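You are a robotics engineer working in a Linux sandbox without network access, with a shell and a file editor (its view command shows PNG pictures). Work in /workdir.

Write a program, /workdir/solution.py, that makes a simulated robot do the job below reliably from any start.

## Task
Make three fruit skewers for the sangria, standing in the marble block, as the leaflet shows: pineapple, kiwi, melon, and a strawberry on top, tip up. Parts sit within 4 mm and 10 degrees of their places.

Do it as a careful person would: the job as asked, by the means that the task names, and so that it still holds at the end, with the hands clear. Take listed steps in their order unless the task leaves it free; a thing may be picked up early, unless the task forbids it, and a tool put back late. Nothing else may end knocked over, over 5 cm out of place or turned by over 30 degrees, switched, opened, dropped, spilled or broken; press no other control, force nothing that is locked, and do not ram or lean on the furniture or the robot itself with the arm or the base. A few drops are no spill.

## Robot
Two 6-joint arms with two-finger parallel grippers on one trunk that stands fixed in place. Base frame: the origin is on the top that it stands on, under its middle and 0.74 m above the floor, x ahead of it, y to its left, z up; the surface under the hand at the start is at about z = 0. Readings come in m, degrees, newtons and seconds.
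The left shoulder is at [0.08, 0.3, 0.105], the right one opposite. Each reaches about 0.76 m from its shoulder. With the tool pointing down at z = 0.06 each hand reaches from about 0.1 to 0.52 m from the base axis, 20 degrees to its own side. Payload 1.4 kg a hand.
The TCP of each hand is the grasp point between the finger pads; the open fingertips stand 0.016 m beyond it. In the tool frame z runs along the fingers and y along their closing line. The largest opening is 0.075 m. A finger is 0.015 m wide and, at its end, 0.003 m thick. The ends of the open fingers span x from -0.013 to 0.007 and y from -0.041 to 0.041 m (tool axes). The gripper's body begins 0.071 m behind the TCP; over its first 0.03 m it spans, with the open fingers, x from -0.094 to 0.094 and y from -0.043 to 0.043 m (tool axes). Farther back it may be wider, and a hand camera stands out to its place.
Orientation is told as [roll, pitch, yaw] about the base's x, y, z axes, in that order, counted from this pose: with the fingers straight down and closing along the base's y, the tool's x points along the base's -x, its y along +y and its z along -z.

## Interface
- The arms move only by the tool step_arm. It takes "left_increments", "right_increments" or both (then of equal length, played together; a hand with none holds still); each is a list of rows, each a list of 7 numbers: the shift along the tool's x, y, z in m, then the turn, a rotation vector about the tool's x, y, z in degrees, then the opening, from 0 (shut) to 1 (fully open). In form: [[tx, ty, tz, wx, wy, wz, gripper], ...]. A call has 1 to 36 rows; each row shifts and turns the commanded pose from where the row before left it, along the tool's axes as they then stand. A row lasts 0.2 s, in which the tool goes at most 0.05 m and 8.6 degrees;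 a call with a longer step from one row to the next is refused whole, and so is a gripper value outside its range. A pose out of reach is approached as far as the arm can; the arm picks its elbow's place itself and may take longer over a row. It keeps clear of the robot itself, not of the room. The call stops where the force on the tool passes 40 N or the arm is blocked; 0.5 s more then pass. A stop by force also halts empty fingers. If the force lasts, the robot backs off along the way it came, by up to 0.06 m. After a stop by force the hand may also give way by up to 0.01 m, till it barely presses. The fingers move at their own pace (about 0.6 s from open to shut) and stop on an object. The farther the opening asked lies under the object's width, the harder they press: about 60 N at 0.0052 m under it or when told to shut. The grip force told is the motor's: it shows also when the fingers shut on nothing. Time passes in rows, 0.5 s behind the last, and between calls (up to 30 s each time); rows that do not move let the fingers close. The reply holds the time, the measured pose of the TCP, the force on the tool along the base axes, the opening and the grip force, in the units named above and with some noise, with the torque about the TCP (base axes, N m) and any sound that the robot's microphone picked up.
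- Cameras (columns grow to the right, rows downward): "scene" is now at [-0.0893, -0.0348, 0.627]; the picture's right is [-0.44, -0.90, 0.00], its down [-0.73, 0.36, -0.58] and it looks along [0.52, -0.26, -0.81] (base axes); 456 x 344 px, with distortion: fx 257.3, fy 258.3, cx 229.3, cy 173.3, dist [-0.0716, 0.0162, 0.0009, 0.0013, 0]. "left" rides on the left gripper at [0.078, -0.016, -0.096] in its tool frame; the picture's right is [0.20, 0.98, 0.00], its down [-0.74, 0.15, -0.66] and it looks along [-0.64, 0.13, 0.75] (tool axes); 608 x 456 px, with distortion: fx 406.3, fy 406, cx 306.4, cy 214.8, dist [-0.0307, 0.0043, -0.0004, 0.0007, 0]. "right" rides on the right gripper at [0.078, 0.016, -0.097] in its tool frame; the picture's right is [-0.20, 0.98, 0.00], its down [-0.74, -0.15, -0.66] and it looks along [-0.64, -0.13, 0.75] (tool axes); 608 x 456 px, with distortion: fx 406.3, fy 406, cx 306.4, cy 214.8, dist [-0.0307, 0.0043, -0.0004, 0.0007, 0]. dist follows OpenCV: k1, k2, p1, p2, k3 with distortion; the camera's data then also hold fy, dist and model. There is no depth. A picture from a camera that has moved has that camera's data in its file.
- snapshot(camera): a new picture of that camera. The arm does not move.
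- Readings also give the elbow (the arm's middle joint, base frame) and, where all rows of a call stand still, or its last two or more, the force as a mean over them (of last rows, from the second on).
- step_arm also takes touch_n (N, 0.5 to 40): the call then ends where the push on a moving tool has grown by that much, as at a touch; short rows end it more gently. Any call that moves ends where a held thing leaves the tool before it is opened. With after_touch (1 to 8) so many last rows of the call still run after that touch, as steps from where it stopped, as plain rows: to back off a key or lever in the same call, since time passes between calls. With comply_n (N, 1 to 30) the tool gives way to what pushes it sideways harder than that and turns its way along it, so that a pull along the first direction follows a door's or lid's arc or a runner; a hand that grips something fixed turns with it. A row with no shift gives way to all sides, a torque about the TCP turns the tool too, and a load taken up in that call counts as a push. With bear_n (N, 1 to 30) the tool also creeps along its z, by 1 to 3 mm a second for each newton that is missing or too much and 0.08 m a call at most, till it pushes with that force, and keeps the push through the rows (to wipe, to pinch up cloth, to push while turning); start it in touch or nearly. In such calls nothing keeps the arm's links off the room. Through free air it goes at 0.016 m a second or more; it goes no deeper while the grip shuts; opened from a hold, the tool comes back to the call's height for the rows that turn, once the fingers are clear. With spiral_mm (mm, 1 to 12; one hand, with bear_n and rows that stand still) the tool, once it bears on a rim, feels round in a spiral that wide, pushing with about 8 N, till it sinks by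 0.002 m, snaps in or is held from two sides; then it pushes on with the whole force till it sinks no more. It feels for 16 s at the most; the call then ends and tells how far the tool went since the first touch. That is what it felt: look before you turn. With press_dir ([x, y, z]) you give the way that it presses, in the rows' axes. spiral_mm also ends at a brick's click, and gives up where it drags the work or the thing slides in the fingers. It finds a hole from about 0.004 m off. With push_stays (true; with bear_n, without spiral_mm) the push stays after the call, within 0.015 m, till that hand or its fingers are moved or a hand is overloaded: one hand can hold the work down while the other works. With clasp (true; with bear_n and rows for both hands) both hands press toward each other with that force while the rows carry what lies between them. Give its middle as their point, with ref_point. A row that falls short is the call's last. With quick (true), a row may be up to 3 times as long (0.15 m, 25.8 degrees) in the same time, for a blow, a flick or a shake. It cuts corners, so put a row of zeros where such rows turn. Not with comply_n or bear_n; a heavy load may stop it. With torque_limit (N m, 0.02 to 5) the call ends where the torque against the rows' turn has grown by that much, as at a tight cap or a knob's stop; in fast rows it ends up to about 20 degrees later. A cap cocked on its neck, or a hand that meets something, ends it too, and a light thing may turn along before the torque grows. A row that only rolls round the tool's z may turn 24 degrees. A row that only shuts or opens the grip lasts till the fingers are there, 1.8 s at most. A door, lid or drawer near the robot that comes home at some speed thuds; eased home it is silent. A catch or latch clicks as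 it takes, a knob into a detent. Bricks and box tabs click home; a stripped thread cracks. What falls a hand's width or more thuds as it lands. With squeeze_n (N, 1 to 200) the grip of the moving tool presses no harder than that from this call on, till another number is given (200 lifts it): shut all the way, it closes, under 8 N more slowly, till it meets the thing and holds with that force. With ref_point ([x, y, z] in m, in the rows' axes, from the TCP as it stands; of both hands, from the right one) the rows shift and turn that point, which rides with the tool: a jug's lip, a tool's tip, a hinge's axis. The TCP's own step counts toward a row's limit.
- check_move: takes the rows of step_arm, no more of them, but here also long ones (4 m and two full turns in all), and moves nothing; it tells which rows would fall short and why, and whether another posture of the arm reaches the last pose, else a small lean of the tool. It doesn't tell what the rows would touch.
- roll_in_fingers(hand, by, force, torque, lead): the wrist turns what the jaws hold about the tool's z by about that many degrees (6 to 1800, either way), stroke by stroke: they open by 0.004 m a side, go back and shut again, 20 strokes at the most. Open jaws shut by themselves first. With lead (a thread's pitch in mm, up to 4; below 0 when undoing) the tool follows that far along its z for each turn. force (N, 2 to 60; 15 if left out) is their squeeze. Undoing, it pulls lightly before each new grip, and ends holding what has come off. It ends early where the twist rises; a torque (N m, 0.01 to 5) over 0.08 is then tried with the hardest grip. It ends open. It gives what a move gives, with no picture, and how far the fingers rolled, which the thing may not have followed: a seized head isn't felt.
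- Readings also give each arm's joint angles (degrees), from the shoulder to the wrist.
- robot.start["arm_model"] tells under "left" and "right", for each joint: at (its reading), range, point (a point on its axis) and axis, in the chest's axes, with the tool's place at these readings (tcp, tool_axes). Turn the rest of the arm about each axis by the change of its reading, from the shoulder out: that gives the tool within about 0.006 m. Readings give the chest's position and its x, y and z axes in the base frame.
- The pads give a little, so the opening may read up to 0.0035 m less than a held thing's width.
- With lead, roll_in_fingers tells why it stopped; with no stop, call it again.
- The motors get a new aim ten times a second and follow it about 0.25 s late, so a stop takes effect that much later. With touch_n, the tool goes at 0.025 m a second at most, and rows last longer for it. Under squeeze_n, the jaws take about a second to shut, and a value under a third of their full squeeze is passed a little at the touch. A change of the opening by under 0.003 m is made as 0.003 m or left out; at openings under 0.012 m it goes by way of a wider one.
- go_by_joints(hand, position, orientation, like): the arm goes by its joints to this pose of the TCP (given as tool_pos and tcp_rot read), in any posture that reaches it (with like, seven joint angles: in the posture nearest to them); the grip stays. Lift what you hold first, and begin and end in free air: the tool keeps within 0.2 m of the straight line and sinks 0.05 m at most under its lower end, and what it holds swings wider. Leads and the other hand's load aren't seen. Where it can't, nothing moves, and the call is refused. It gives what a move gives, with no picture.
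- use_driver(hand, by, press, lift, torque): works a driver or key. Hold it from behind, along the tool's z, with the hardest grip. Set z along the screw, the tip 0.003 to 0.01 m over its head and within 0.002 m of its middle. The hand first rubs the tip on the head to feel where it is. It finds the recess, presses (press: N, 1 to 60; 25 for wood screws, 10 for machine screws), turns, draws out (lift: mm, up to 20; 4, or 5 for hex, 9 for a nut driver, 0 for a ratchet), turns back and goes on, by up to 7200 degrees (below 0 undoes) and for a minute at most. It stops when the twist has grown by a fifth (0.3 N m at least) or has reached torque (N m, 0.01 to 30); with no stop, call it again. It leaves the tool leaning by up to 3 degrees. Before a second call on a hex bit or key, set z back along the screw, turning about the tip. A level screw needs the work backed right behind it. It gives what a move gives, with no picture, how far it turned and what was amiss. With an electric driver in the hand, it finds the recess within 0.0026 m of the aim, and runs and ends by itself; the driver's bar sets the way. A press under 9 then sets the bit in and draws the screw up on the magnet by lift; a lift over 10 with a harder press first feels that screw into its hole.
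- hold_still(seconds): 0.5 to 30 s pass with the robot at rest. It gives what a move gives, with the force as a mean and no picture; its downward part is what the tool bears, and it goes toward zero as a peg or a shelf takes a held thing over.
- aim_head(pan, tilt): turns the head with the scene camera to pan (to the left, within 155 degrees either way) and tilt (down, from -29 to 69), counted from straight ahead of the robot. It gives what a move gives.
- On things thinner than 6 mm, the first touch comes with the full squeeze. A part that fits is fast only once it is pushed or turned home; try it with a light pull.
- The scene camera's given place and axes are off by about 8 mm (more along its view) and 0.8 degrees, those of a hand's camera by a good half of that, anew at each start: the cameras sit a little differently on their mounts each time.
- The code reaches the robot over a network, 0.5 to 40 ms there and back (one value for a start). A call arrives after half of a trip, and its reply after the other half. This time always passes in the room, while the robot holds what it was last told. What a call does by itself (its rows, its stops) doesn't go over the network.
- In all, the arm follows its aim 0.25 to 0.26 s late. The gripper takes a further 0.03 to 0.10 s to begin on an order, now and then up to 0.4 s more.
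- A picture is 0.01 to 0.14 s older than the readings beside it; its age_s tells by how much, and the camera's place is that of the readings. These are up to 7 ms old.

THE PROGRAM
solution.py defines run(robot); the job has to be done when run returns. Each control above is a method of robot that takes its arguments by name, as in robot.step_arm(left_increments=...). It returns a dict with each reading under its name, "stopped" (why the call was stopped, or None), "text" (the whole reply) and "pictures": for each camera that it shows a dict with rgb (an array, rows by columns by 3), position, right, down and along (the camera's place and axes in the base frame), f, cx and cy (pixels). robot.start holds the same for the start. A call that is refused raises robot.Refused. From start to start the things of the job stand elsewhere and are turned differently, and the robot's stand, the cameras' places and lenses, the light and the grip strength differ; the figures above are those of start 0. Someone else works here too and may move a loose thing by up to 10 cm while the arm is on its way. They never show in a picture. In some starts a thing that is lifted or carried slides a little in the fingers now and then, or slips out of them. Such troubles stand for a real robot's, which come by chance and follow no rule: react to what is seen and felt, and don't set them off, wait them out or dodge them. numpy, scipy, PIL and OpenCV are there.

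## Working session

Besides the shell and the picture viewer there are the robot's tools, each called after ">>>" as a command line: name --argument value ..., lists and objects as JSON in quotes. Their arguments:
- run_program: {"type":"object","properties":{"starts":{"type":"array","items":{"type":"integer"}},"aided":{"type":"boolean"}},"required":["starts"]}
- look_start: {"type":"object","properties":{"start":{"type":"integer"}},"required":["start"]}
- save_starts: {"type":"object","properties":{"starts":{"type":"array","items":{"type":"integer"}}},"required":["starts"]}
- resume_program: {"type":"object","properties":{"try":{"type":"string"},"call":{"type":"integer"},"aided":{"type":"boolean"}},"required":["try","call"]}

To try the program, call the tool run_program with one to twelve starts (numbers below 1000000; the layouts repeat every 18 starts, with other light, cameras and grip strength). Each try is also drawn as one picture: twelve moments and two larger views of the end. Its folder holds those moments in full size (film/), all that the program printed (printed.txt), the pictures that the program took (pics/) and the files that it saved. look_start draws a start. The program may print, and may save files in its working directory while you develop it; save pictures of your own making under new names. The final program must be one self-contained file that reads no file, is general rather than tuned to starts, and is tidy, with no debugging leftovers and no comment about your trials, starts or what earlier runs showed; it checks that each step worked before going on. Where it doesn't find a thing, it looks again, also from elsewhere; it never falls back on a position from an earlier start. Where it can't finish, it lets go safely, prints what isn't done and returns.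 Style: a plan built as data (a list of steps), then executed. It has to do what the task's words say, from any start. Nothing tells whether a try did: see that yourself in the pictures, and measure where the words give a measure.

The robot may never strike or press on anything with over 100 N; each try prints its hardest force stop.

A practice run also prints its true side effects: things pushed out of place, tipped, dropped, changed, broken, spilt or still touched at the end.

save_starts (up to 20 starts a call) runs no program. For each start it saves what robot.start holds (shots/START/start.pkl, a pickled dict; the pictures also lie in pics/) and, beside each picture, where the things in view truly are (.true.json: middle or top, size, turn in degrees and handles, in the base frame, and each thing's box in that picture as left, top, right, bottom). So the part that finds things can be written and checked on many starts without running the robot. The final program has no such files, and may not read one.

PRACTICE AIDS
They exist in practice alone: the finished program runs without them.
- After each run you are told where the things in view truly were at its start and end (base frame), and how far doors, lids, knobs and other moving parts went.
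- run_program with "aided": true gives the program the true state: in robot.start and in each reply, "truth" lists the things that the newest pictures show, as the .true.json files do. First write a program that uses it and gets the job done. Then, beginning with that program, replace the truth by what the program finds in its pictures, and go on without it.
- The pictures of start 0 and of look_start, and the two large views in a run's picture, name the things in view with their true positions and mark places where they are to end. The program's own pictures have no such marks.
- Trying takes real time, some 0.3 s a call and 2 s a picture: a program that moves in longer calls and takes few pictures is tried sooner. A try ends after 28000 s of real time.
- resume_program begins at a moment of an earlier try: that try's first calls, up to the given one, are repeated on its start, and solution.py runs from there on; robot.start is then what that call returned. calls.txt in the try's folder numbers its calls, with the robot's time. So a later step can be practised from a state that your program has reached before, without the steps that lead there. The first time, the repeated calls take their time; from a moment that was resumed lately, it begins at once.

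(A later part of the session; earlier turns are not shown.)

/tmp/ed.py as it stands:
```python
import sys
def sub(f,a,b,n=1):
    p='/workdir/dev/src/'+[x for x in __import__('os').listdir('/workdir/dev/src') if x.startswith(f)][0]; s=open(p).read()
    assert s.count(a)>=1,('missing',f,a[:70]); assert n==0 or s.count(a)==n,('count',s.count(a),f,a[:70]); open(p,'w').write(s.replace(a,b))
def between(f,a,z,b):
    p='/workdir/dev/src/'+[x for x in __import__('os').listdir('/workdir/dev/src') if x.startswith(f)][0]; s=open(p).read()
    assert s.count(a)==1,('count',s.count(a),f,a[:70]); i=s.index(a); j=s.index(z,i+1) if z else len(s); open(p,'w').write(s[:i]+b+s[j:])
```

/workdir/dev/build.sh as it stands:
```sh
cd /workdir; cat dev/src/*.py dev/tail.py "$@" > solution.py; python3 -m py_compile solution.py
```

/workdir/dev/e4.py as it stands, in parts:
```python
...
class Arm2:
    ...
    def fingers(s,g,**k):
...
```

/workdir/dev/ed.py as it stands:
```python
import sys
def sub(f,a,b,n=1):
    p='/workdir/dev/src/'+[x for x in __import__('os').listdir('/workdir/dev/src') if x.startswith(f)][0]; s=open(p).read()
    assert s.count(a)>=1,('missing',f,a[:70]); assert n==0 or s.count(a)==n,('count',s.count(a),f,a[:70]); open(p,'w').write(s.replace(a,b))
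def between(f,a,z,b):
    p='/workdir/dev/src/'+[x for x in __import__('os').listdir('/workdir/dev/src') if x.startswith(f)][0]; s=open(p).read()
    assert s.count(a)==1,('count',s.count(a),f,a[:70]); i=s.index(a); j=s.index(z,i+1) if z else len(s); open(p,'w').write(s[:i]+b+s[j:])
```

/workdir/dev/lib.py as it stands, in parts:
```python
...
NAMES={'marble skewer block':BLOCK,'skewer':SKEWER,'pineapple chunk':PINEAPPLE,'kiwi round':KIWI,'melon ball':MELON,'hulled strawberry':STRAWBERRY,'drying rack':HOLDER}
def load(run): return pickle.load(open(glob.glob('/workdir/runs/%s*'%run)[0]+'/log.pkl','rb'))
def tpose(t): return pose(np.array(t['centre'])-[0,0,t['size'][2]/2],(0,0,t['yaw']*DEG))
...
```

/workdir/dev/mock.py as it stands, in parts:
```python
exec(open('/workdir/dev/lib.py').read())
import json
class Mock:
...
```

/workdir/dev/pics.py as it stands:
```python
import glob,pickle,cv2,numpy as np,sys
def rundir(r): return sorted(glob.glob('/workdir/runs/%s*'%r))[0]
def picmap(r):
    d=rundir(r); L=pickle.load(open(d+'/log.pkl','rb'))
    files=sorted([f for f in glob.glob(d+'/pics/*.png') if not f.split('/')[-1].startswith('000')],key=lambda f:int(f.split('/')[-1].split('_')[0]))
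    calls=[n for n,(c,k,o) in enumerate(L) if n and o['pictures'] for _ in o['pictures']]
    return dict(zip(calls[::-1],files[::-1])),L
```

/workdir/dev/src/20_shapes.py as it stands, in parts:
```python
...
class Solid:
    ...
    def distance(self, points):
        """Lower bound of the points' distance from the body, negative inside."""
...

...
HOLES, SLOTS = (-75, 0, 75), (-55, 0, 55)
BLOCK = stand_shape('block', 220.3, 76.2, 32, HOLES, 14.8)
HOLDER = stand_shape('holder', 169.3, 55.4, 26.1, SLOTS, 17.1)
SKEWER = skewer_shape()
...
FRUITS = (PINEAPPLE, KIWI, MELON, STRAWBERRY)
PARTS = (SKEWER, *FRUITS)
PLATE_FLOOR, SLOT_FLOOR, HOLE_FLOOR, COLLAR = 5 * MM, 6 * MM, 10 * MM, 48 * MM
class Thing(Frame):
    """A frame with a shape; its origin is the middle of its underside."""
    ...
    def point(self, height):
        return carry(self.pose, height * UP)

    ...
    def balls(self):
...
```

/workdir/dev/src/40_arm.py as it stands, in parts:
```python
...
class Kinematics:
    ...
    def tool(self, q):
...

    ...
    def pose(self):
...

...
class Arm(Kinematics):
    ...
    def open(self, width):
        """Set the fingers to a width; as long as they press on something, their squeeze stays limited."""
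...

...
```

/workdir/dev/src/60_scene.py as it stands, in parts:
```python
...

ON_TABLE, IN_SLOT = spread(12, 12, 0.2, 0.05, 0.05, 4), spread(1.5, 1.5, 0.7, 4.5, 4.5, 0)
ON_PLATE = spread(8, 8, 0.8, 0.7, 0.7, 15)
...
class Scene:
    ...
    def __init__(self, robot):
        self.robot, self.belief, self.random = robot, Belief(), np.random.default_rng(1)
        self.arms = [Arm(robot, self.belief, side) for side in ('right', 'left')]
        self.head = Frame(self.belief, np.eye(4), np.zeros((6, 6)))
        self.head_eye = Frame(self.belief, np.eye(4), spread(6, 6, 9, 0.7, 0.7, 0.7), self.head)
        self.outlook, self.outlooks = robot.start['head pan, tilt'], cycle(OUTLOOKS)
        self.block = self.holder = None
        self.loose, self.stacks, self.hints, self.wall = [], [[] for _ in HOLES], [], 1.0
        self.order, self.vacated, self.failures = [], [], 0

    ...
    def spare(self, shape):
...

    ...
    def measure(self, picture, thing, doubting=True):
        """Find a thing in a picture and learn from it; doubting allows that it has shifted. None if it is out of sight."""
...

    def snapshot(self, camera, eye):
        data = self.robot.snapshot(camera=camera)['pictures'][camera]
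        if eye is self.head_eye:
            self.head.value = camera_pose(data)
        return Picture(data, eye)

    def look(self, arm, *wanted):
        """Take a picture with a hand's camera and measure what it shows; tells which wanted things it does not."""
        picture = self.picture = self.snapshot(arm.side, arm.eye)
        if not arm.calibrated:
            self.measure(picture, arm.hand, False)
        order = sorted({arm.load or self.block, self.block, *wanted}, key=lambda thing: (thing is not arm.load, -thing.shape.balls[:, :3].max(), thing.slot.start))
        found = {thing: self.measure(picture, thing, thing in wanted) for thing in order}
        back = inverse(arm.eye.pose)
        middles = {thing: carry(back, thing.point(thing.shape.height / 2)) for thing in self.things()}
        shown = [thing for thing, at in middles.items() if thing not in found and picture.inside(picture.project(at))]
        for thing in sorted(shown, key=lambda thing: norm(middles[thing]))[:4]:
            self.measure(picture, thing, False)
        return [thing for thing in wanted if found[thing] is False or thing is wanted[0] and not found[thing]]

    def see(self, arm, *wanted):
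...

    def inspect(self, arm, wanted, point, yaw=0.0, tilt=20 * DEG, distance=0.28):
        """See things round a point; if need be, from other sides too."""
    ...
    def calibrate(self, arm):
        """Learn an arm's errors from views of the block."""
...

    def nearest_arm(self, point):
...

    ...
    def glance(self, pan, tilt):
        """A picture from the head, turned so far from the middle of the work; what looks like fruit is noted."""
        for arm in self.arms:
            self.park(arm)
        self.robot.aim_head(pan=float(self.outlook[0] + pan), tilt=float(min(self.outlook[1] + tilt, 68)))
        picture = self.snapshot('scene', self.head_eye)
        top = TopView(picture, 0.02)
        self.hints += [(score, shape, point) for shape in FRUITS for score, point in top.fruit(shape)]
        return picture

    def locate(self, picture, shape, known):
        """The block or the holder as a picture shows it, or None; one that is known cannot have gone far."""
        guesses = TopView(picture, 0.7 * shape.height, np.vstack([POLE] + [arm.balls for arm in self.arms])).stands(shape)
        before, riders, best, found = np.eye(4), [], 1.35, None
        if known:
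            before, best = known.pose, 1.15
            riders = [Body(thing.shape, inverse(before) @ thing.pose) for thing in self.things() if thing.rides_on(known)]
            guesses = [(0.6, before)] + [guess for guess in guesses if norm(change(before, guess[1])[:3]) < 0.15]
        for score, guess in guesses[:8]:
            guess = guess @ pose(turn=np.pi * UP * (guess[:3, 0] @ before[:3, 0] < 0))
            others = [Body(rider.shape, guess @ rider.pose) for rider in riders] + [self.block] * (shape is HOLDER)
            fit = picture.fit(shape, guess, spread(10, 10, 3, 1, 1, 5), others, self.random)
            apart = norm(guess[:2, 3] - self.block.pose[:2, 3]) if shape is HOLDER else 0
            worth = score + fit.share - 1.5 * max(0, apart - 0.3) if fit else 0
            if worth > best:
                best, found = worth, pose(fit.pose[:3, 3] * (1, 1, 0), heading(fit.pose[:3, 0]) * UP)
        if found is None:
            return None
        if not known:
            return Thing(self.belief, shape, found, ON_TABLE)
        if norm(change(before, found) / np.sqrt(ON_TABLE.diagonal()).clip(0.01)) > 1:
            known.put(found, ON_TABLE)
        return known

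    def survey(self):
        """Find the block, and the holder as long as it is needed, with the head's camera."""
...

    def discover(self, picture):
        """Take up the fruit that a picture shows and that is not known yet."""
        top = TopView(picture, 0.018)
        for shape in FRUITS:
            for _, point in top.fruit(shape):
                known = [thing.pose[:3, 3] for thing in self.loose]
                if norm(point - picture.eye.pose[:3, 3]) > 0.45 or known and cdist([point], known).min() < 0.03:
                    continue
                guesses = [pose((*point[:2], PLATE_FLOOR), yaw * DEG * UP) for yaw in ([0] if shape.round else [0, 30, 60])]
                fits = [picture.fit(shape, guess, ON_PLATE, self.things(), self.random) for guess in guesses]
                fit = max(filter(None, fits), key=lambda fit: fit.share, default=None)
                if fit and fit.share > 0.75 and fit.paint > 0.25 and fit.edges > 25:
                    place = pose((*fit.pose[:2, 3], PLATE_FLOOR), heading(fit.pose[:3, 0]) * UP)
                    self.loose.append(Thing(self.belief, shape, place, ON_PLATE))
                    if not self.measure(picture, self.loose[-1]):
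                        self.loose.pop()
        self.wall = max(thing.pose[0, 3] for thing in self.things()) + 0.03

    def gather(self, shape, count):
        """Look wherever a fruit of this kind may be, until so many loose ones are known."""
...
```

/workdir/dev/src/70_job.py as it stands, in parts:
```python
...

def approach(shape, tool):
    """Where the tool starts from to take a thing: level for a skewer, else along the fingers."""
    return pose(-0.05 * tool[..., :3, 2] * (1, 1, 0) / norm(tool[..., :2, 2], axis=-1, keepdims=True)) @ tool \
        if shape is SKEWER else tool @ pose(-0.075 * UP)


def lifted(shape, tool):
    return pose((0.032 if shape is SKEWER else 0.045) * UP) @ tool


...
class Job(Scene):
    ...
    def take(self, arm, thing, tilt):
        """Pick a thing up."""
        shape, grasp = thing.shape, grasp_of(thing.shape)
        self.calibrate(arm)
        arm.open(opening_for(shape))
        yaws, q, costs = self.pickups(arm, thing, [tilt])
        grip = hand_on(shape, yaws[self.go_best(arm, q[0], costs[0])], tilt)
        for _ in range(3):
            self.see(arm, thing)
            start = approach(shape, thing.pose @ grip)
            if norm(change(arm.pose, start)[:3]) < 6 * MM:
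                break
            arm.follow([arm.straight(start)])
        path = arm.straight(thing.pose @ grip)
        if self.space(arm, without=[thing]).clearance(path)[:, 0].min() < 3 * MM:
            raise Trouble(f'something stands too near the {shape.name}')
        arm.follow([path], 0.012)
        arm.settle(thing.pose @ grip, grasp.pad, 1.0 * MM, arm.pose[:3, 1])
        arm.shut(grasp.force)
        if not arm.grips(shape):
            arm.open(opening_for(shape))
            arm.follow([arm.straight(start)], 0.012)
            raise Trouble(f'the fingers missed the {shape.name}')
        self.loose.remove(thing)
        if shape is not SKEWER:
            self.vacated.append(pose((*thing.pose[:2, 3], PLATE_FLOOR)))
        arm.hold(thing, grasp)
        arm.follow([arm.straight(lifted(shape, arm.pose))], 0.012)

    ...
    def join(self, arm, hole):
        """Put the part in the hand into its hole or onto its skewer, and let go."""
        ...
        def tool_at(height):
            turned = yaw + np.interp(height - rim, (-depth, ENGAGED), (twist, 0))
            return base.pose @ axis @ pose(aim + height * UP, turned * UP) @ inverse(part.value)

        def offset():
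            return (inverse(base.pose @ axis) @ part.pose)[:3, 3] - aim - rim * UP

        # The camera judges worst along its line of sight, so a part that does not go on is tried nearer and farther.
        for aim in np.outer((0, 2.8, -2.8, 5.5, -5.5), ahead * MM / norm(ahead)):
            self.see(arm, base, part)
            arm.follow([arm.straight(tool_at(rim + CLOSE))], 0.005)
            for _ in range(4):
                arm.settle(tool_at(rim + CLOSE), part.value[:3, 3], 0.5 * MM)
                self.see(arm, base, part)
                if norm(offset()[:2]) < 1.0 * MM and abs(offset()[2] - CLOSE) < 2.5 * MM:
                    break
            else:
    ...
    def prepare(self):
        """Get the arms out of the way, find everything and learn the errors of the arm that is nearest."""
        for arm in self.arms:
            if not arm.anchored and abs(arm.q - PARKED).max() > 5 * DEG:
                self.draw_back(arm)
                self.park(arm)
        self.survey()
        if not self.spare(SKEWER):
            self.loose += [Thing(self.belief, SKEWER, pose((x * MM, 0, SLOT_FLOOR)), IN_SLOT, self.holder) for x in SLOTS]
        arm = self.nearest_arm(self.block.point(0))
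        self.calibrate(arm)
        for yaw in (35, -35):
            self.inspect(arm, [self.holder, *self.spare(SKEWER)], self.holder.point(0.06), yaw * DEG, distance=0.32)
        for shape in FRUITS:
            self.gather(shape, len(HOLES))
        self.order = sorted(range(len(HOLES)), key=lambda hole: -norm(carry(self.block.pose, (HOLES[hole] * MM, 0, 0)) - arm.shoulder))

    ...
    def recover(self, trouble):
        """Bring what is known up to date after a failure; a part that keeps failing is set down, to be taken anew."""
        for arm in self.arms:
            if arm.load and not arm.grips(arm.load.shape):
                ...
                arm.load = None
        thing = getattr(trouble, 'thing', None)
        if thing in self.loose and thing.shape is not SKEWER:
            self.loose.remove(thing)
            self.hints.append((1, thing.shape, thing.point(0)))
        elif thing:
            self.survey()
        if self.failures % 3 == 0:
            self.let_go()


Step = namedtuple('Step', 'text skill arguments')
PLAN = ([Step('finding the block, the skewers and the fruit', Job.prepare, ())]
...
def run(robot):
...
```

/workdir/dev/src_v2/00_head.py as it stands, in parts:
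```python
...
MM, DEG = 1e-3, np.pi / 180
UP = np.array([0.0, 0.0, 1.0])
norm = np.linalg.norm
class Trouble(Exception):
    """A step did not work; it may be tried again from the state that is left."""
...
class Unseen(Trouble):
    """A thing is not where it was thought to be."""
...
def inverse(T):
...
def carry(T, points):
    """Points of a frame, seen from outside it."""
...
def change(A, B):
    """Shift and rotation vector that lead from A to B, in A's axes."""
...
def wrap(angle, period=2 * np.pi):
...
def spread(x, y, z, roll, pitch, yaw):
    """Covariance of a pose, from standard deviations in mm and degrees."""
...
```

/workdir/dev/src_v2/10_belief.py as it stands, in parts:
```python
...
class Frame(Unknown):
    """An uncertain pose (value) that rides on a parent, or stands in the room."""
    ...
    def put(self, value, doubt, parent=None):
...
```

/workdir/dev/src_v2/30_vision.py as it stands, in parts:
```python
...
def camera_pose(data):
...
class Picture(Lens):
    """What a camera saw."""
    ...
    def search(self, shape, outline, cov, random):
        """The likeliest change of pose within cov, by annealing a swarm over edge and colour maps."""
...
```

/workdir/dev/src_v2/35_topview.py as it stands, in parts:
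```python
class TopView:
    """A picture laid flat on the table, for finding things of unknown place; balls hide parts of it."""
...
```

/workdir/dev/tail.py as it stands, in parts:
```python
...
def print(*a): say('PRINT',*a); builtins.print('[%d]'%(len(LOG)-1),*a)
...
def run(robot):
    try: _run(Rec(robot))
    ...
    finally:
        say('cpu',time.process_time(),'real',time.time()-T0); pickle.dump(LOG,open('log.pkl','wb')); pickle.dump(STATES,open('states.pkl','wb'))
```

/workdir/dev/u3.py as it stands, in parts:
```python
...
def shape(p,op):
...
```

View /workdir/v/a.png

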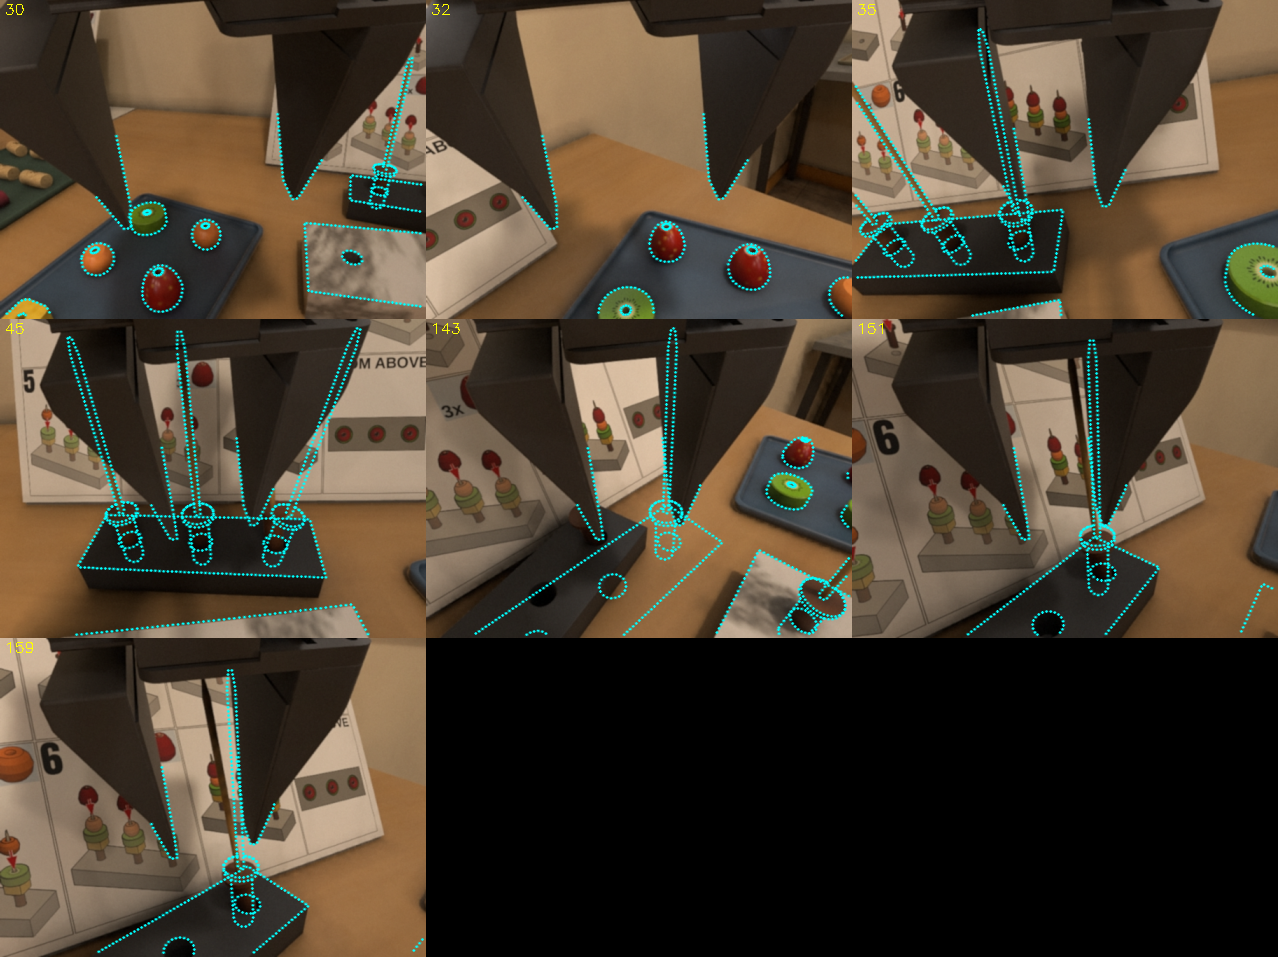

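```bash
cd /workdir; awk '$1>=76 && $1<=137' runs/019_start54/log.txt | grep move | cut -c1-200;  python3 dev/sheet.py 019_start54 4 1.6 o c220,260,420,456 82 84 94 105 115 124 131 133
```

```text
76   move r 1 legs to [ 5. 23. 73. 70. 90.  2.] [ 444. -278.  137.] off [-0.7 -0.3  0.9] F [-5.9, -1.6, -2.5]
77   move r 2 legs to [-3. -1. 99. 70. 95. 25.] [ 334. -319.  153.] off [0.1 0.5 0.2] F [1.6, 0.4, 0.5]
79   move r 1 legs to [ -3.  -2. 103.  66.  94.  24.] [ 334. -320.  137.] off [-0.2  0.7  0.2] F [3.8, 0.6, 2.3]
83   move r 1 legs to [ -3.  -3. 106.  63.  95.  24.] [ 332. -321.  132.] off [ 1.4  1.1 -5.5] F [-2.9, 0.7, 5.5]
85   move r 1 legs to [ -3.  -3. 102.  67.  94.  24.] [ 332. -319.  141.] off [ 1.  -0.2  2.4] F [-3.6, 0.5, -2.4]
87   move r 1 legs to [ -3.  -2. 103.  66.  95.  24.] [ 335. -321.  137.] off [0.3 0.9 1. ] F [0.4, 0.4, 1.6]
93   move r 1 legs to [ -3.  -2. 105.  63.  95.  24.] [ 335. -321.  133.] off [ 1.1 -0.  -5.4] F [0.6, -0.6, 7.6]
95   move r 1 legs to [ -3.  -2. 102.  67.  95.  25.] [ 335. -321.  139.] off [0.  0.2 3.5] F [-3.2, 0.7, -1.9]
97   move r 1 legs to [ -3.  -3. 104.  66.  95.  25.] [ 330. -319.  136.] off [0.5 0.8 1.5] F [-0.1, -0.8, -0.5]
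104   move r 1 legs to [ -3.  -3. 106.  63.  95.  25.] [ 331. -317.  133.] off [-0.4  0.2 -5.5] F [0.4, 0.1, 7.3]
106   move r 1 legs to [ -2.  -4. 103.  67.  95.  24.] [ 331. -318.  143.] off [-0.8  0.4  0.4] F [-3.0, -0.3, -2.2]
108   move r 1 legs to [ -3.  -2. 102.  66.  95.  24.] [ 338. -322.  136.] off [0.1 0.7 1.5] F [-3.0, 0.7, -2.3]
114   move r 1 legs to [ -4.  -2. 105.  63.  95.  24.] [ 335. -322.  133.] off [ 2.6  0.5 -5.6] F [1.9, 0.8, 5.8]
116   move r 1 legs to [ -3.  -2. 101.  67.  95.  23.] [ 338. -323.  141.] off [-0.4  0.1  2.5] F [-3.0, -0.1, -2.8]
118   move r 1 legs to [ -2.  -4. 104.  66.  95.  25.] [ 329. -319.  138.] off [-0.4  1.4  0.3] F [3.1, -0.5, 2.1]
123   move r 1 legs to [ -2.  -4. 107.  63.  95.  25.] [ 328. -317.  133.] off [ 0.7  1.  -5.2] F [1.0, 1.3, 7.1]
125   move r 1 legs to [ -2.  -5. 104.  67.  95.  25.] [ 327. -318.  139.] off [-0.1  1.2  5.1] F [-2.9, -1.5, -3.7]
126   move r 1 legs to [ -3.  -3. 100.  69.  95.  26.] [ 335. -319.  153.] off [-1.1  0.6  1.2] F [-5.3, 0.3, -3.9]
128   move r 1 legs to [ -3.  -3. 103.  66.  95.  26.] [ 332. -320.  138.] off [1.5 0.5 0.1] F [3.5, 1.0, 2.8]
132   move r 1 legs to [ -3.  -3. 106.  63.  95.  26.] [ 334. -321.  128.] off [-0.4  0.3 -0.8] F [0.3, -0.8, 2.1]
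134   move r 1 legs to [ -3.  -3. 109.  60.  95.  26.] [ 334. -320.  112.] off [-0.4 -0.2  0.9] F [-0.6, -0.3, 1.4]
136   move r 1 legs to [  2. -11. 117.  62.  96.  30.] [ 295. -298.  112.] off [-0.   1.   0.2] F [3.3, -1.5, 1.6]
137   move r 1 legs to [ 16. -26. 114.  75. 104.  45.] [ 242. -268.  168.] off [-0.5  2.3 -1.4] F [0.9, -1.8, -1.9]
```

View /workdir/v/a.png

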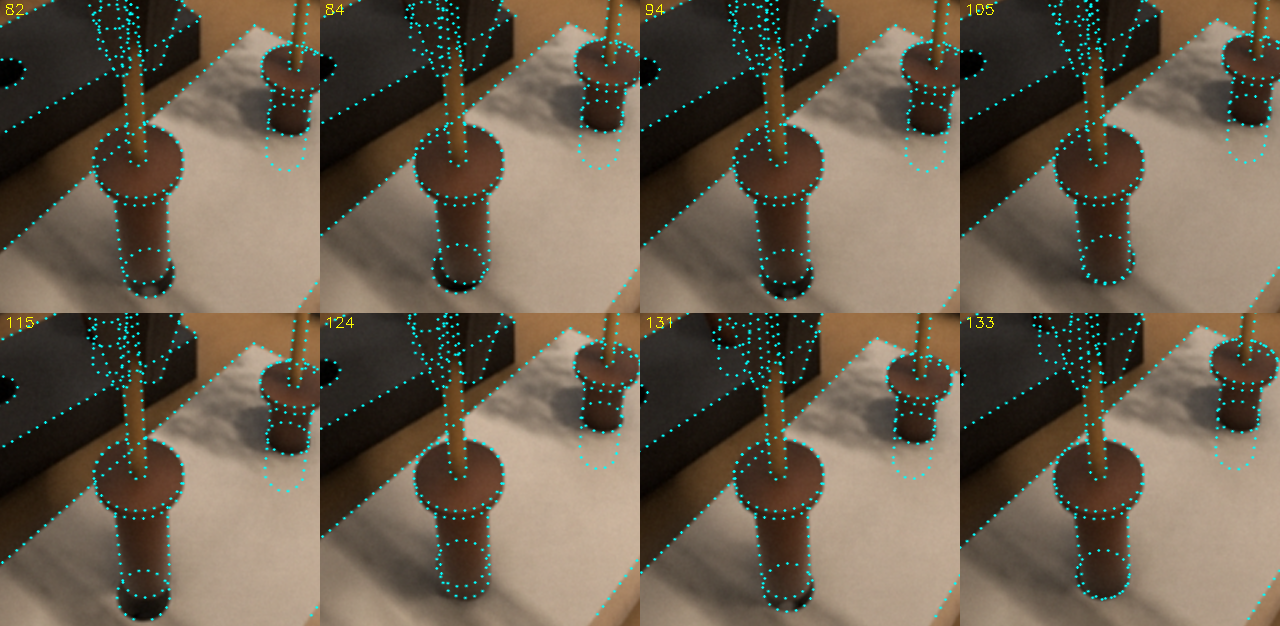

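```bash
cd /workdir; cat > dev/stat.py <<'E'
import re,sys,glob,numpy as np
# descents: per part, the lateral stray and the shortfall of each descent
tot={}
for f in sorted(sum([glob.glob('/workdir/runs/%s*/log.txt'%a) for a in sys.argv[1:]],[])):
    L=open(f).read().split('\n'); out=[]; name=''; cur=[]
    for i,l in enumerate(L):
        if ' choose ' in l and 'NONE' not in l:
            if cur: out.append((name,cur))
            name=l.split()[2][:2]; cur=[]
        if ' settle ' in l and 'H[' in L[i+1] and ' move ' in L[i+2] and i+3<len(L) and 'H[' in L[i+3]:
            off=np.array(re.search(r'off \[(.*?)\]',L[i+2]).group(1).split(),float); cur.append(off)
    out.append((name,cur))
    print(f.split('/')[3][4:],' '.join('%s:%s'%(n,','.join('%.1f%s'%(np.hypot(*o[:2]),'X' if o[2]<-3.2 else '') for o in c)) for n,c in out if n=='sk' or len(c)>1))
    for n,c in out:
        if c: tot.setdefault(n,[]).append(len(c))
print({n:np.bincount(v).tolist() for n,v in tot.items()})
E
python3 dev/stat.py 017 019
```

```text
start37 sk:0.8 sk:0.5 sk:0.6
start38 sk:1.4X,0.5X,2.8X,0.6X,1.8X,0.3 sk:1.1 sk:0.5
start39 sk:0.4X,0.7X,2.0 sk:0.6 sk:0.4
start40 sk:0.1 sk:0.7 sk:0.9
start42 sk:1.7 sk:1.0 sk:0.8
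start44 sk:0.4 sk:0.5 sk:0.5
start48 sk:0.4 sk:1.1 sk:0.2
start50 sk:0.6 sk:1.0 sk:0.4
start51 sk:0.9 sk:0.4X,0.6X,1.6 sk:1.1
start52 
start54 sk:0.8 sk:1.8X,1.1X,0.4X,2.6X,1.2X,0.5 sk:0.1
start55 sk:0.9 sk:0.6 sk:0.2
start56 sk:0.4 sk:0.9 sk:0.7
start57 sk:0.9 sk:0.5 sk:0.4 ki:5.8X,0.7
start58 sk:0.8 sk:0.2 sk:0.5
start60 sk:0.9 sk:1.6 sk:0.2
start63 sk:0.8 sk:1.1 sk:1.1
start66 sk:1.1 sk:1.0X,1.0X,0.9 sk:0.5
start68 sk:1.4X,1.2X,1.2 sk:0.9 sk:0.7
start69 sk:0.7 sk:0.4 sk:1.2
start70 sk:0.9 sk:0.9 sk:0.5
start71 sk:0.9 sk:0.1
{'sk': [0, 56, 0, 4, 0, 0, 2], 'pi': [0, 60], 'ki': [0, 55, 1], 'me': [0, 56], 'st': [0, 56]}
```

```bash
cd /workdir; cat > dev/q3.py <<'E'
exec(open('/workdir/dev/lib.py').read())
import re
np.set_printoptions(precision=1)
rows=[]
for f in sorted(sum([glob.glob('/workdir/runs/%s*/log.txt'%a) for a in sys.argv[1:]],[])):
    L=open(f).read().split('\n'); S=pickle.load(open(f.replace('log.txt','states.pkl'),'rb')); name=''
    def offset(n):
        T=S[n]['things']; blk=[P for a,P,_ in T if a=='block'][0]; i=[a for a,_,_ in T].index('skewer'); sk=T[i][1]; tool=T[i-1][1]
        p=(inverse(blk)@sk)[:3,3]/MM; p[0]-=min(HOLES,key=lambda h:abs(h-p[0])); p[2]-=32
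        y=(inverse(blk)@tool)[:3,1]; a=np.cross(y,UP); return np.array([p@a,p@y,p[2]])
    first=True
    for i,l in enumerate(L):
        if ' choose ' in l and 'NONE' not in l: name=l.split()[2][:2]; first=True
        if name=='sk' and ' settle ' in l and 'H[' in L[i+1] and ' move ' in L[i+2] and 'H[' in L[i+3]:
            off=np.array(re.search(r'off \[(.*?)\]',L[i+2]).group(1).split(),float)
            a,b=offset(int(L[i+1].split()[0])),offset(int(L[i+3].split()[0])); bad=off[2]<-3.2
            if bad or not first: print(f.split('/')[3][4:],a,b,'X' if bad else '',L[i+3][-24:])
            elif first: rows.append(np.r_[a,b])
            first=False
rows=np.array(rows); print(rows.mean(0),rows.std(0),rows.min(0),rows.max(0))
E
python3 dev/q3.py 017 019
```

```text
start38 [-0.2 -0.2  3.2] [ 3.2 -0.3  0.8] X  | H[-4.8  0.3  1. ] -18
start38 [3.  0.4 1.7] [4.  0.3 0.7] X  | H[-5.6  0.2  1.4] -19
start38 [-3.3 -0.2  3.7] [-3.5  0.   0.6] X  | H[-6.1  0.2  1.3] -23
start38 [ 5.3 -0.1  4. ] [ 5.7 -0.1  0.7] X  | H[-6.5  0.1  1.5] -24
start38 [-5.6 -0.6  3.6] [-4.9 -0.8  0.8] X  | H[-6.6  0.1  1.5] -26
start38 [-0.1 -0.1  3. ] [-0.4  0.  -6.1]   | H[-6.6  0.1  1.3] -26
start39 [0.5 0.  4. ] [1.6 0.2 1.4] X  hid| H[1.5 0.1 1.6] -14
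start39 [3.  0.2 3.8] [4.4 0.  1.3] X  hid| H[1.5 0.1 1.8] -14
start39 [-3.2 -0.2  4.2] [ 0.  -0.1 -6.2]   hid| H[1.5 0.1 2.1] -14
start51 [0.8 0.1 4.2] [2.6 1.1 0. ] X  c0 | H[0.4 0.  0.3] -17
start51 [2.7 0.  3.9] [5.3 2.1 0.1] X  c2 | H[0.2 0.  0.4] -18
start51 [-3.2 -0.2  4.3] [-0.6  1.  -6. ]   c0 | H[0.1 0.  0.4] -18
start54 [-0.1  0.8  4.2] [ 0.7 -2.3 -1. ] X  | H[-0.9 -0.1  0.5] -13
start54 [ 2.8 -0.1  3.3] [ 2.9 -0.4 -1.1] X  | H[-1.2 -0.1  0.8] -13
start54 [-3.1 -0.1  4. ] [-1.8  1.2 -0.9] X  | H[-1.3 -0.1  0.9] -14
start54 [ 5.2 -0.9  3.3] [ 4.8 -1.7 -1.1] X  | H[-1.4 -0.2  1. ] -14
start54 [-6.1  0.3  4.5] [-5.1 -0.2 -1.1] X  | H[-1.4 -0.2  1.1] -14
start54 [-0.4  0.5  4. ] [ 1.1 -1.1 -5.8]   | H[-1.4 -0.2  1.1] -14
start66 [-0.7 -0.1  2.9] [ 2.7 -0.1  0.7] X  | H[ 0.9 -0.  -0.2] -28
start66 [3.1 0.1 2.4] [ 4.1 -0.   0.4] X  c0 | H[0.8 0.  0.2] -28
start66 [-2.3 -0.2  4.2] [-1.3  0.2 -4. ]   c0 | H[0.8 0.  0.3] -29
start68 [-0.1 -0.2  3.5] [ 1.6 -0.4 -0. ] X  | H[-1.3  0.1 -1.1] -12
start68 [2.4 0.3 3.2] [4.1 0.5 0.3] X  | H[-1.3  0.1 -1.2] -12
start68 [-2.4 -0.5  4.4] [-1.4  0.3 -6.3]   | H[-1.4  0.1 -1.2] -12
[-0.   0.   3.8 -0.4  0.  -7. ] [0.4 0.4 0.8 0.5 0.5 1.1] [ -0.9  -0.9   2.1  -1.7  -0.9 -10.1] [ 0.9  1.   6.1  1.   1.  -3.9]
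```

```bash
cd /workdir; python3 - <<'E'
import re
L=open('/workdir/runs/019_start57/log.txt').read().split('\n')
for i,l in enumerate(L):
    m=re.search(r'off \[(.*?)\]',l)
    if m and 'H[' in L[i-1] and ' settle ' in L[i-2]:
        o=list(map(float,m.group(1).split()))
        if o[2]<-3.2: print('\n'.join(x[:190] for x in L[i-7:i+12]))
E
echo; grep -B5 -A6 'cannot get there' runs/019_start60/log.txt | cut -c1-190
```

```text
187 shut [(37.2, 5.6), (37.2, 5.6)]
188   move r 1 legs to [  9.  -0. 117.  35.  89.   2.] [ 373. -252.   68.] off [0.9 0.4 0.9] F [-0.5, -0.3, -3.0]
189   move r 2 legs to [78. -9. 95. 65. 87.  1.] [116. -26. 200.] off [-0.6  0.2  0.1] F [1.4, -1.4, 2.4]
190   look r ki 0.94/109 p0.9 c47 ki? 0.94/109 p0.9 c16 | sk 0.94/68 c6 | bl hid| st hid| me 1.00/43 p0.8 c1 | me hid| ki 0.80/37 p1.0 c0 | H[3.2 0.2 2.1] -22
191   move r 1 legs to [78. -7. 93. 66. 88.  1.] [115. -24. 197.] off [-0.1  1.6  0.6] F [0.4, -3.7, -3.9]
194 settle 3 calls, left [-0.1  0.   0.6]
195   look r ki 0.91/106 p0.9 c0 | sk 0.81/58 c3 | bl hid| st hid| me 1.00/43 p0.8 c3 | me hid| ki 0.76/35 p1.0 c1 | H[3.1 0.2 2.2] -22
196   move r 1 legs to [78. -7. 96. 64. 88.  1.] [116. -17. 195.] off [-0.5 -5.8 -8.1] F [0.9, 3.7, 5.3]
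197   look r ki 0.91/106 p0.9 c0 | sk 0.92/65 c14 | bl hid| st hid| me 1.00/44 p0.8 c4 | me hid| ki 0.91/43 p1.0 c1 | H[3.  0.2 2.3] -22
198   move r 1 legs to [78. -6. 91. 68. 88.  2.] [114. -24. 201.] off [0.1 0.9 1.9] F [-0.4, -4.3, -3.8]
199   look r ki 0.91/105 p0.9 c0 | sk 0.88/63 c8 | bl hid| st hid| me 1.00/42 p0.8 c5 | me hid| ki 0.80/37 p1.0 c1 | H[3.  0.1 2.3] -22
200   move r 1 legs to [78. -6. 93. 66. 87.  1.] [114. -21. 197.] off [0.2 0.7 0.7] F [0.2, 3.2, 3.4]
204 settle 4 calls, left [0.  0.3 0.6]
205   look r ki 0.91/106 p0.9 c0 | sk 0.88/63 c8 | bl hid| st hid| me 0.98/42 p0.8 c3 | me hid| ki 0.87/41 p1.0 c1 | H[2.9 0.1 2.4] -22
206   move r 1 legs to [78. -7. 96. 64. 88.  1.] [115. -21. 188.] off [ 0.6  0.3 -0.6] F [0.0, 3.1, 3.0]
207   look r ki 0.90/104 p0.9 c0 | sk 0.88/63 c4 | bl hid| st hid| me 1.00/43 p0.8 c2 | me hid| ki 0.89/42 p1.0 c0 | H[2.9 0.1 2.5] -22
208   move r 1 legs to [ 78.  -9. 112.  50.  88.   1.] [116. -21. 125.] off [0.1 0.1 0.1] F [1.1, 3.5, 1.3]
210   move r 1 legs to [78. -4. 98. 59. 88.  2.] [119.  -4. 166.] off [-0.6  0.2  0.6] F [0.1, -3.9, -4.4]
211   move r 1 legs to [ 75. -42. 121.  69.  83.  -6.] [  88. -155.  168.] off [-0.9 -0.9 -0.1] F [-1.2, 1.5, 2.4]

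249   look r ki 0.85/89 p0.7 c0 | sk 0.98/82 c0 | bl 1.00/97 c0 | sk 0.87/20 c0 | ki 1.00/68 p0.9 c0 | pi 0.96/26 p1.0 c1 | sk 0.74/20 c0 | H[ 1.  -0.1  1. ] -28
250   move r 1 legs to [ 15. -49. 119.  84. 100.  17.] [ 152. -288.  184.] off [0.7 0.8 0. ] F [-0.7, 2.5, 2.5]
251   look r ki 0.92/98 p0.7 c1 | sk 0.96/81 c0 | bl 1.00/98 c3 | sk 0.81/22 c0 | ki 0.98/59 p0.8 c0 | pi 1.00/28 p1.0 c2 | sk 0.88/30 c0 | H[ 1.  -0.1  1. ] -28
252   move r 1 legs to [ 16. -56. 133.  77. 100.  17.] [ 152. -287.  133.] off [ 0.1 -0.5 -0. ] F [1.2, -1.1, 2.7]
254   move r 1 legs to [ 13. -48. 121.  81.  99.  15.] [ 166. -289.  176.] off [-1.7  1.   0.4] F [-1.3, -1.0, -4.9]
254 PRINT kiwi 3: the right arm cannot get there
255   move r 1 legs to [ 11. -45. 127.  83.  94.  10.] [ 144. -283.  142.] off [ 1.1 -0.5  0.5] F [0.7, -2.6, 1.8]
256   look r sk 0.88/112 c4 | bl 0.99/134 c11 | ki 0.99/111 p0.8 c0 | pi hid| sk 0.86/85 c4 | ki 0.95/61 p0.8 c2 | pi 1.00/28 p1.0 c3 | 
256 choose melon hole 2 right at [ 226. -613.    5.] tilt 24 t=757s
258   move r 3 legs to [-67.   2. 110.  48.  79. -33.] [ 197. -596.   95.] off [-1.1  1.2 -1.2] F [-0.8, -4.9, 0.8]
259   look r bl hid| me 1.00/81 p0.6 c2 | st 1.00/56 p0.8 c0 | st 0.94/61 p0.7 c0 | 
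260   move r 1 legs to [-64.  10. 116.  32.  80. -30.] [ 223. -610.   27.] off [-0.4 -0.8 -1.1] F [-1.8, -0.5, 2.3]
--
386   look r st 0.84/92 p0.6 c0 | sk 0.90/76 c0 | bl 0.98/63 c1 | st 1.00/36 p0.8 c0 | me 0.91/20 p0.9 c1 | sk hid| ki 0.92/48 p0.9 c1 | H[ 2.4 -0.   0.5] -33
387   move r 1 legs to [ 23. -53. 121.  83. 106.  21.] [ 152. -287.  185.] off [ 1.5 -0.3 -0.1] F [-1.1, 5.0, 3.5]
388   look r st 0.82/89 p0.6 c0 | sk 0.88/58 c0 | bl 0.97/70 c0 | me 0.91/53 p0.6 c0 | st 1.00/21 p0.7 c0 | me 1.00/26 p0.8 c0 | sk hid| H[2.4 0.  0.5] -33
389   move r 1 legs to [ 23. -59. 133.  77. 106.  22.] [ 153. -287.  139.] off [-0.1 -0.1 -0.9] F [1.2, -1.5, 2.6]
391   move r 1 legs to [ 21. -52. 121.  80. 105.  20.] [ 164. -286.  182.] off [-0.2  0.1  1. ] F [-1.2, 2.0, -3.3]
391 PRINT strawberry 3: the right arm cannot get there
392   move r 3 legs to [ 35. -31. 122.  83.  95.  33.] [ 146. -222.  142.] off [ 0.  -1.1 -0.3] F [-0.8, 2.6, 3.1]
393   look r sk 0.86/43 c2 | bl 0.99/165 c0 | st 0.89/98 p0.5 c0 | me 1.00/39 p0.6 c4 | ki 0.97/72 p0.9 c4 | pi 1.00/38 p0.8 c1 | st hid| 
395   move r 2 legs to [-128.   22.   57.   72.   90.    0.] [-201. -638.  219.] off [-0.1  0.6 -1.2] F [1.5, 0.3, 0.4]
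395 PRINT All three skewers are made.
395 cpu 67.123635556 real 1233.542203426361
```

```bash
cd /workdir; cat > /tmp/e.py <<'E'
exec(open('/workdir/dev/ed.py').read())
between('70',"def approach(","def lifted(",'''def approach(shape, tool):
    """Where the tool starts from to take a thing: level and in the fingers' plane for a skewer, else along the fingers."""
    return pose(0.05 * np.cross(UP, tool[..., :3, 1])) @ tool if shape is SKEWER else tool @ pose(-0.075 * UP)


''')
sub('70',"            self.see(arm, thing)\n","            self.see(arm, thing, thing.parent or thing)\n")
sub('70',"""            raise Trouble(f'the fingers missed the {shape.name}')
""","""            raise Unseen(thing)
""")
sub('70',"for aim in np.outer((0, 2.8, -2.8, 5.5, -5.5), ahead * MM / norm(ahead)):","for aim in np.outer((0, -1, 1, -2, 2, -3, 3), ahead / norm(ahead)) * (1.4 if shape is SKEWER else 2.2) * MM:")
between('70',"        self.survey()\n        if not self.spare(SKEWER):","        for shape in FRUITS:",'''        self.survey()
        if not self.spare(SKEWER):
            self.loose += [Thing(self.belief, SKEWER, pose((x * MM, 0, SLOT_FLOOR)), IN_SLOT, self.holder) for x in SLOTS]
        arm = self.nearest_arm(self.block.point(0))
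        self.calibrate(arm)
        self.sight_skewers(arm)
''')
between('70',"        thing = getattr(trouble, 'thing', None)","        if self.failures % 3",'''        thing = getattr(trouble, 'thing', None)
        if thing in self.loose and thing.shape is not SKEWER:
            self.loose.remove(thing)
            self.hints.append((1, thing.shape, thing.point(0)))
            self.gather(thing.shape, len(self.spare(thing.shape)) + 1)
        elif thing:
            self.survey()
            arm = next((arm for arm in self.arms if arm.load), self.nearest_arm(self.block.point(0)))
            self.inspect(arm, [self.block], self.block.point(BLOCK.height), distance=0.32)
            self.sight_skewers(arm)
''')
sub('60',"""    def discover(self, picture):""",'''    def sight_skewers(self, arm):
        """See from two sides how the skewers stand in the holder; they may lean any way in their slots."""
        skewers = self.spare(SKEWER)
        for skewer in skewers:
            slot = min(SLOTS, key=lambda x: abs(x * MM - skewer.value[0, 3]))
            skewer.put(pose((slot * MM, 0, SLOT_FLOOR)), IN_SLOT, self.holder)
        for yaw in (35, -35) if skewers else ():
            self.inspect(arm, [self.holder, *skewers], self.holder.point(0.06), yaw * DEG, distance=0.32)

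    def discover(self, picture):''')
sub('60',"spread(1.5, 1.5, 0.7, 4.5, 4.5, 0)","spread(1.5, 1.5, 0.7, 5, 5, 0)")
sub('60',"""        self.head = Frame(self.belief, np.eye(4), np.zeros((6, 6)))
        self.head_eye = Frame(self.belief, np.eye(4), spread(6, 6, 9, 0.7, 0.7, 0.7), self.head)
""","""        self.head = Frame(self.belief, np.eye(4), spread(7, 7, 10, 0.8, 0.8, 0.8))
""")
between('60',"    def snapshot(self","        if not arm.calibrated:",'''    def look(self, arm, *wanted):
        """Take a picture with a hand's camera and measure what it shows; tells which wanted things it does not."""
        picture = self.picture = Picture(self.robot.snapshot(camera=arm.side)['pictures'][arm.side], arm.eye)
''')
sub('60',"""        order = sorted({arm.load or self.block, self.block, *wanted}, key=lambda thing: (thing is not arm.load, -thing.shape.balls[:, :3].max(), thing.slot.start))
""","""        order = sorted({arm.load or self.block, self.block, *wanted},
                       key=lambda thing: (thing is not arm.load, (BLOCK, HOLDER, *PARTS).index(thing.shape), thing.slot.start))
""")
sub('60',"""        picture = self.snapshot('scene', self.head_eye)
""","""        data = self.robot.snapshot(camera='scene')['pictures']['scene']
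        self.head.put(camera_pose(data), self.head.doubt)
        picture = Picture(data, self.head)
""")
sub('60','''        guesses = TopView(picture, 0.7''','''        if known and self.measure(picture, known, False):
            return known
        guesses = TopView(picture, 0.7''')
sub('60',"""        if norm(change(before, found) / np.sqrt(ON_TABLE.diagonal()).clip(0.01)) > 1:
            known.put(found, ON_TABLE)
""","""        known.put(found, ON_TABLE)
""")
E
python3 /tmp/e.py
cat > dev/mrand.py <<'E'
# mock on randomly altered layouts: mrand.py FIRST LAST
import sys; A=sys.argv[1:]; __name__='x'
exec(open('/workdir/dev/mock.py').read())
def altered(seed):
    g=np.random.default_rng(seed)
    while True:
        r=Mock(int(g.choice([0,1,2,3,5,6,7,8,9,10,11,12,13,17]))); T=[dict(t) for t in r.truth if t['name'] in NAMES and t['name']!='drying rack']
        blk=[t for t in T if NAMES[t['name']] is BLOCK][0]
        y=g.uniform(-.42,.25) if g.random()<.6 else blk['centre'][1]+g.uniform(-.04,.04); d=np.array([g.uniform(-.02,.025),y-blk['centre'][1],0])
        for t in T: t['centre']=np.array(t['centre'])+d; t['yaw']+=g.uniform(0,90)*(t['name']=='pineapple chunk')
        blk['centre']+=g.uniform(-.05,.05,3)*(1,1,0); blk['yaw']+=g.uniform(-25,25)
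        B=tpose(blk); P=np.array([t['centre']*(1,1,0) for t in T if t is not blk]); bases=np.array([(.06,.3,0),(.06,-.3,0)])
        if BLOCK.solids[0].distance(carry(inverse(B),P+.01*UP)).min()<.05 or BLOCK.solids[0].distance(carry(inverse(B),bases+.01*UP)).min()<.06: continue
        if cdist(P,bases).min()<.115 or abs(P[:,1]).max()>.67: continue
        r.truth=T; return r,'block %s %.0f'%((blk['centre'][:2]/MM).round(),wrap(blk['yaw'],180))
if A:
  for n in (range(int(A[0]),int(A[1])) if len(A)==2 else map(int,A[0].split(','))):
    r,s=altered(n); t0=time.time(); NOTE.clear(); run(r); print(n,s,'calls',r.calls,'%.0fs'%(time.time()-t0),' '.join(NOTE),flush=True)
E
cat > dev/mrand.sh <<'E'
cd /workdir; export OMP_NUM_THREADS=1 OPENBLAS_NUM_THREADS=1; m=$(( ($1+$2)/2 ))
(python3 dev/mrand.py $1 $m > /tmp/r0.txt 2>&1 &  python3 dev/mrand.py $m $2 > /tmp/r1.txt 2>&1; wait); cat /tmp/r0.txt /tmp/r1.txt | grep -v 'All three' | uniq -c | sed 's/^ *1 //' | awk '/ calls /{ if (t) print; t=0; n++; next} {print; t=1} END{print n" layouts"}' | cut -c1-220
E
bash dev/mrand.sh 0 32
```

```text
   little seen block 27
0 block [284. -60.] -20 calls 245 30s Rsk23 Rsk28 Lsk23 Rpi24 Rpi36 Lpi30 Lki30 Rki24 Rki24 Lme30 Lme24 Lme48 Lst30 Rst24 Rst24
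skewer 2: something stands too near the skewer
3 block [ 297. -345.] -18 calls 214 28s Rsk13 Rsk18 Rsk18 Rsk18 Rpi24 Rpi18 Rpi30 Rki24 Rki24 Rki30 Rme24 Rme24 Rme30 Rst24 Rst24 Rst30
   little seen block 25
9 block [226.  12.] 17 calls 234 29s Lsk23 Lsk28 Rsk13 Rpi24 Rpi24 Rpi30 Rki24 Rki24 Lki24 Lme24 Lme24 Rme24 Rst30 Rst24 Rst24
   little seen block 28
26 block [300.  95.] -68 calls 214 24s Lsk23 Lsk23 Lsk23 Lpi24 Lpi24 Lpi24 Lki24 Lki30 Lki24 Lme24 Lme30 Lme30 Lst24 Lst30 Lst30
   little seen melon 29
28 block [ 194. -319.] 51 calls 213 20s Rsk13 Rsk13 Rsk13 Rpi18 Rpi30 Rpi30 Rki24 Rki30 Rki30 Rme24 Rme30 Rme30 Rst30 Rst30 Rst36
32 layouts
```

```bash
cd /workdir; bash dev/build.sh; nohup bash dev/mrand.sh 32 140 > /tmp/mr.txt 2>&1 &
```

```text
(no output)
```

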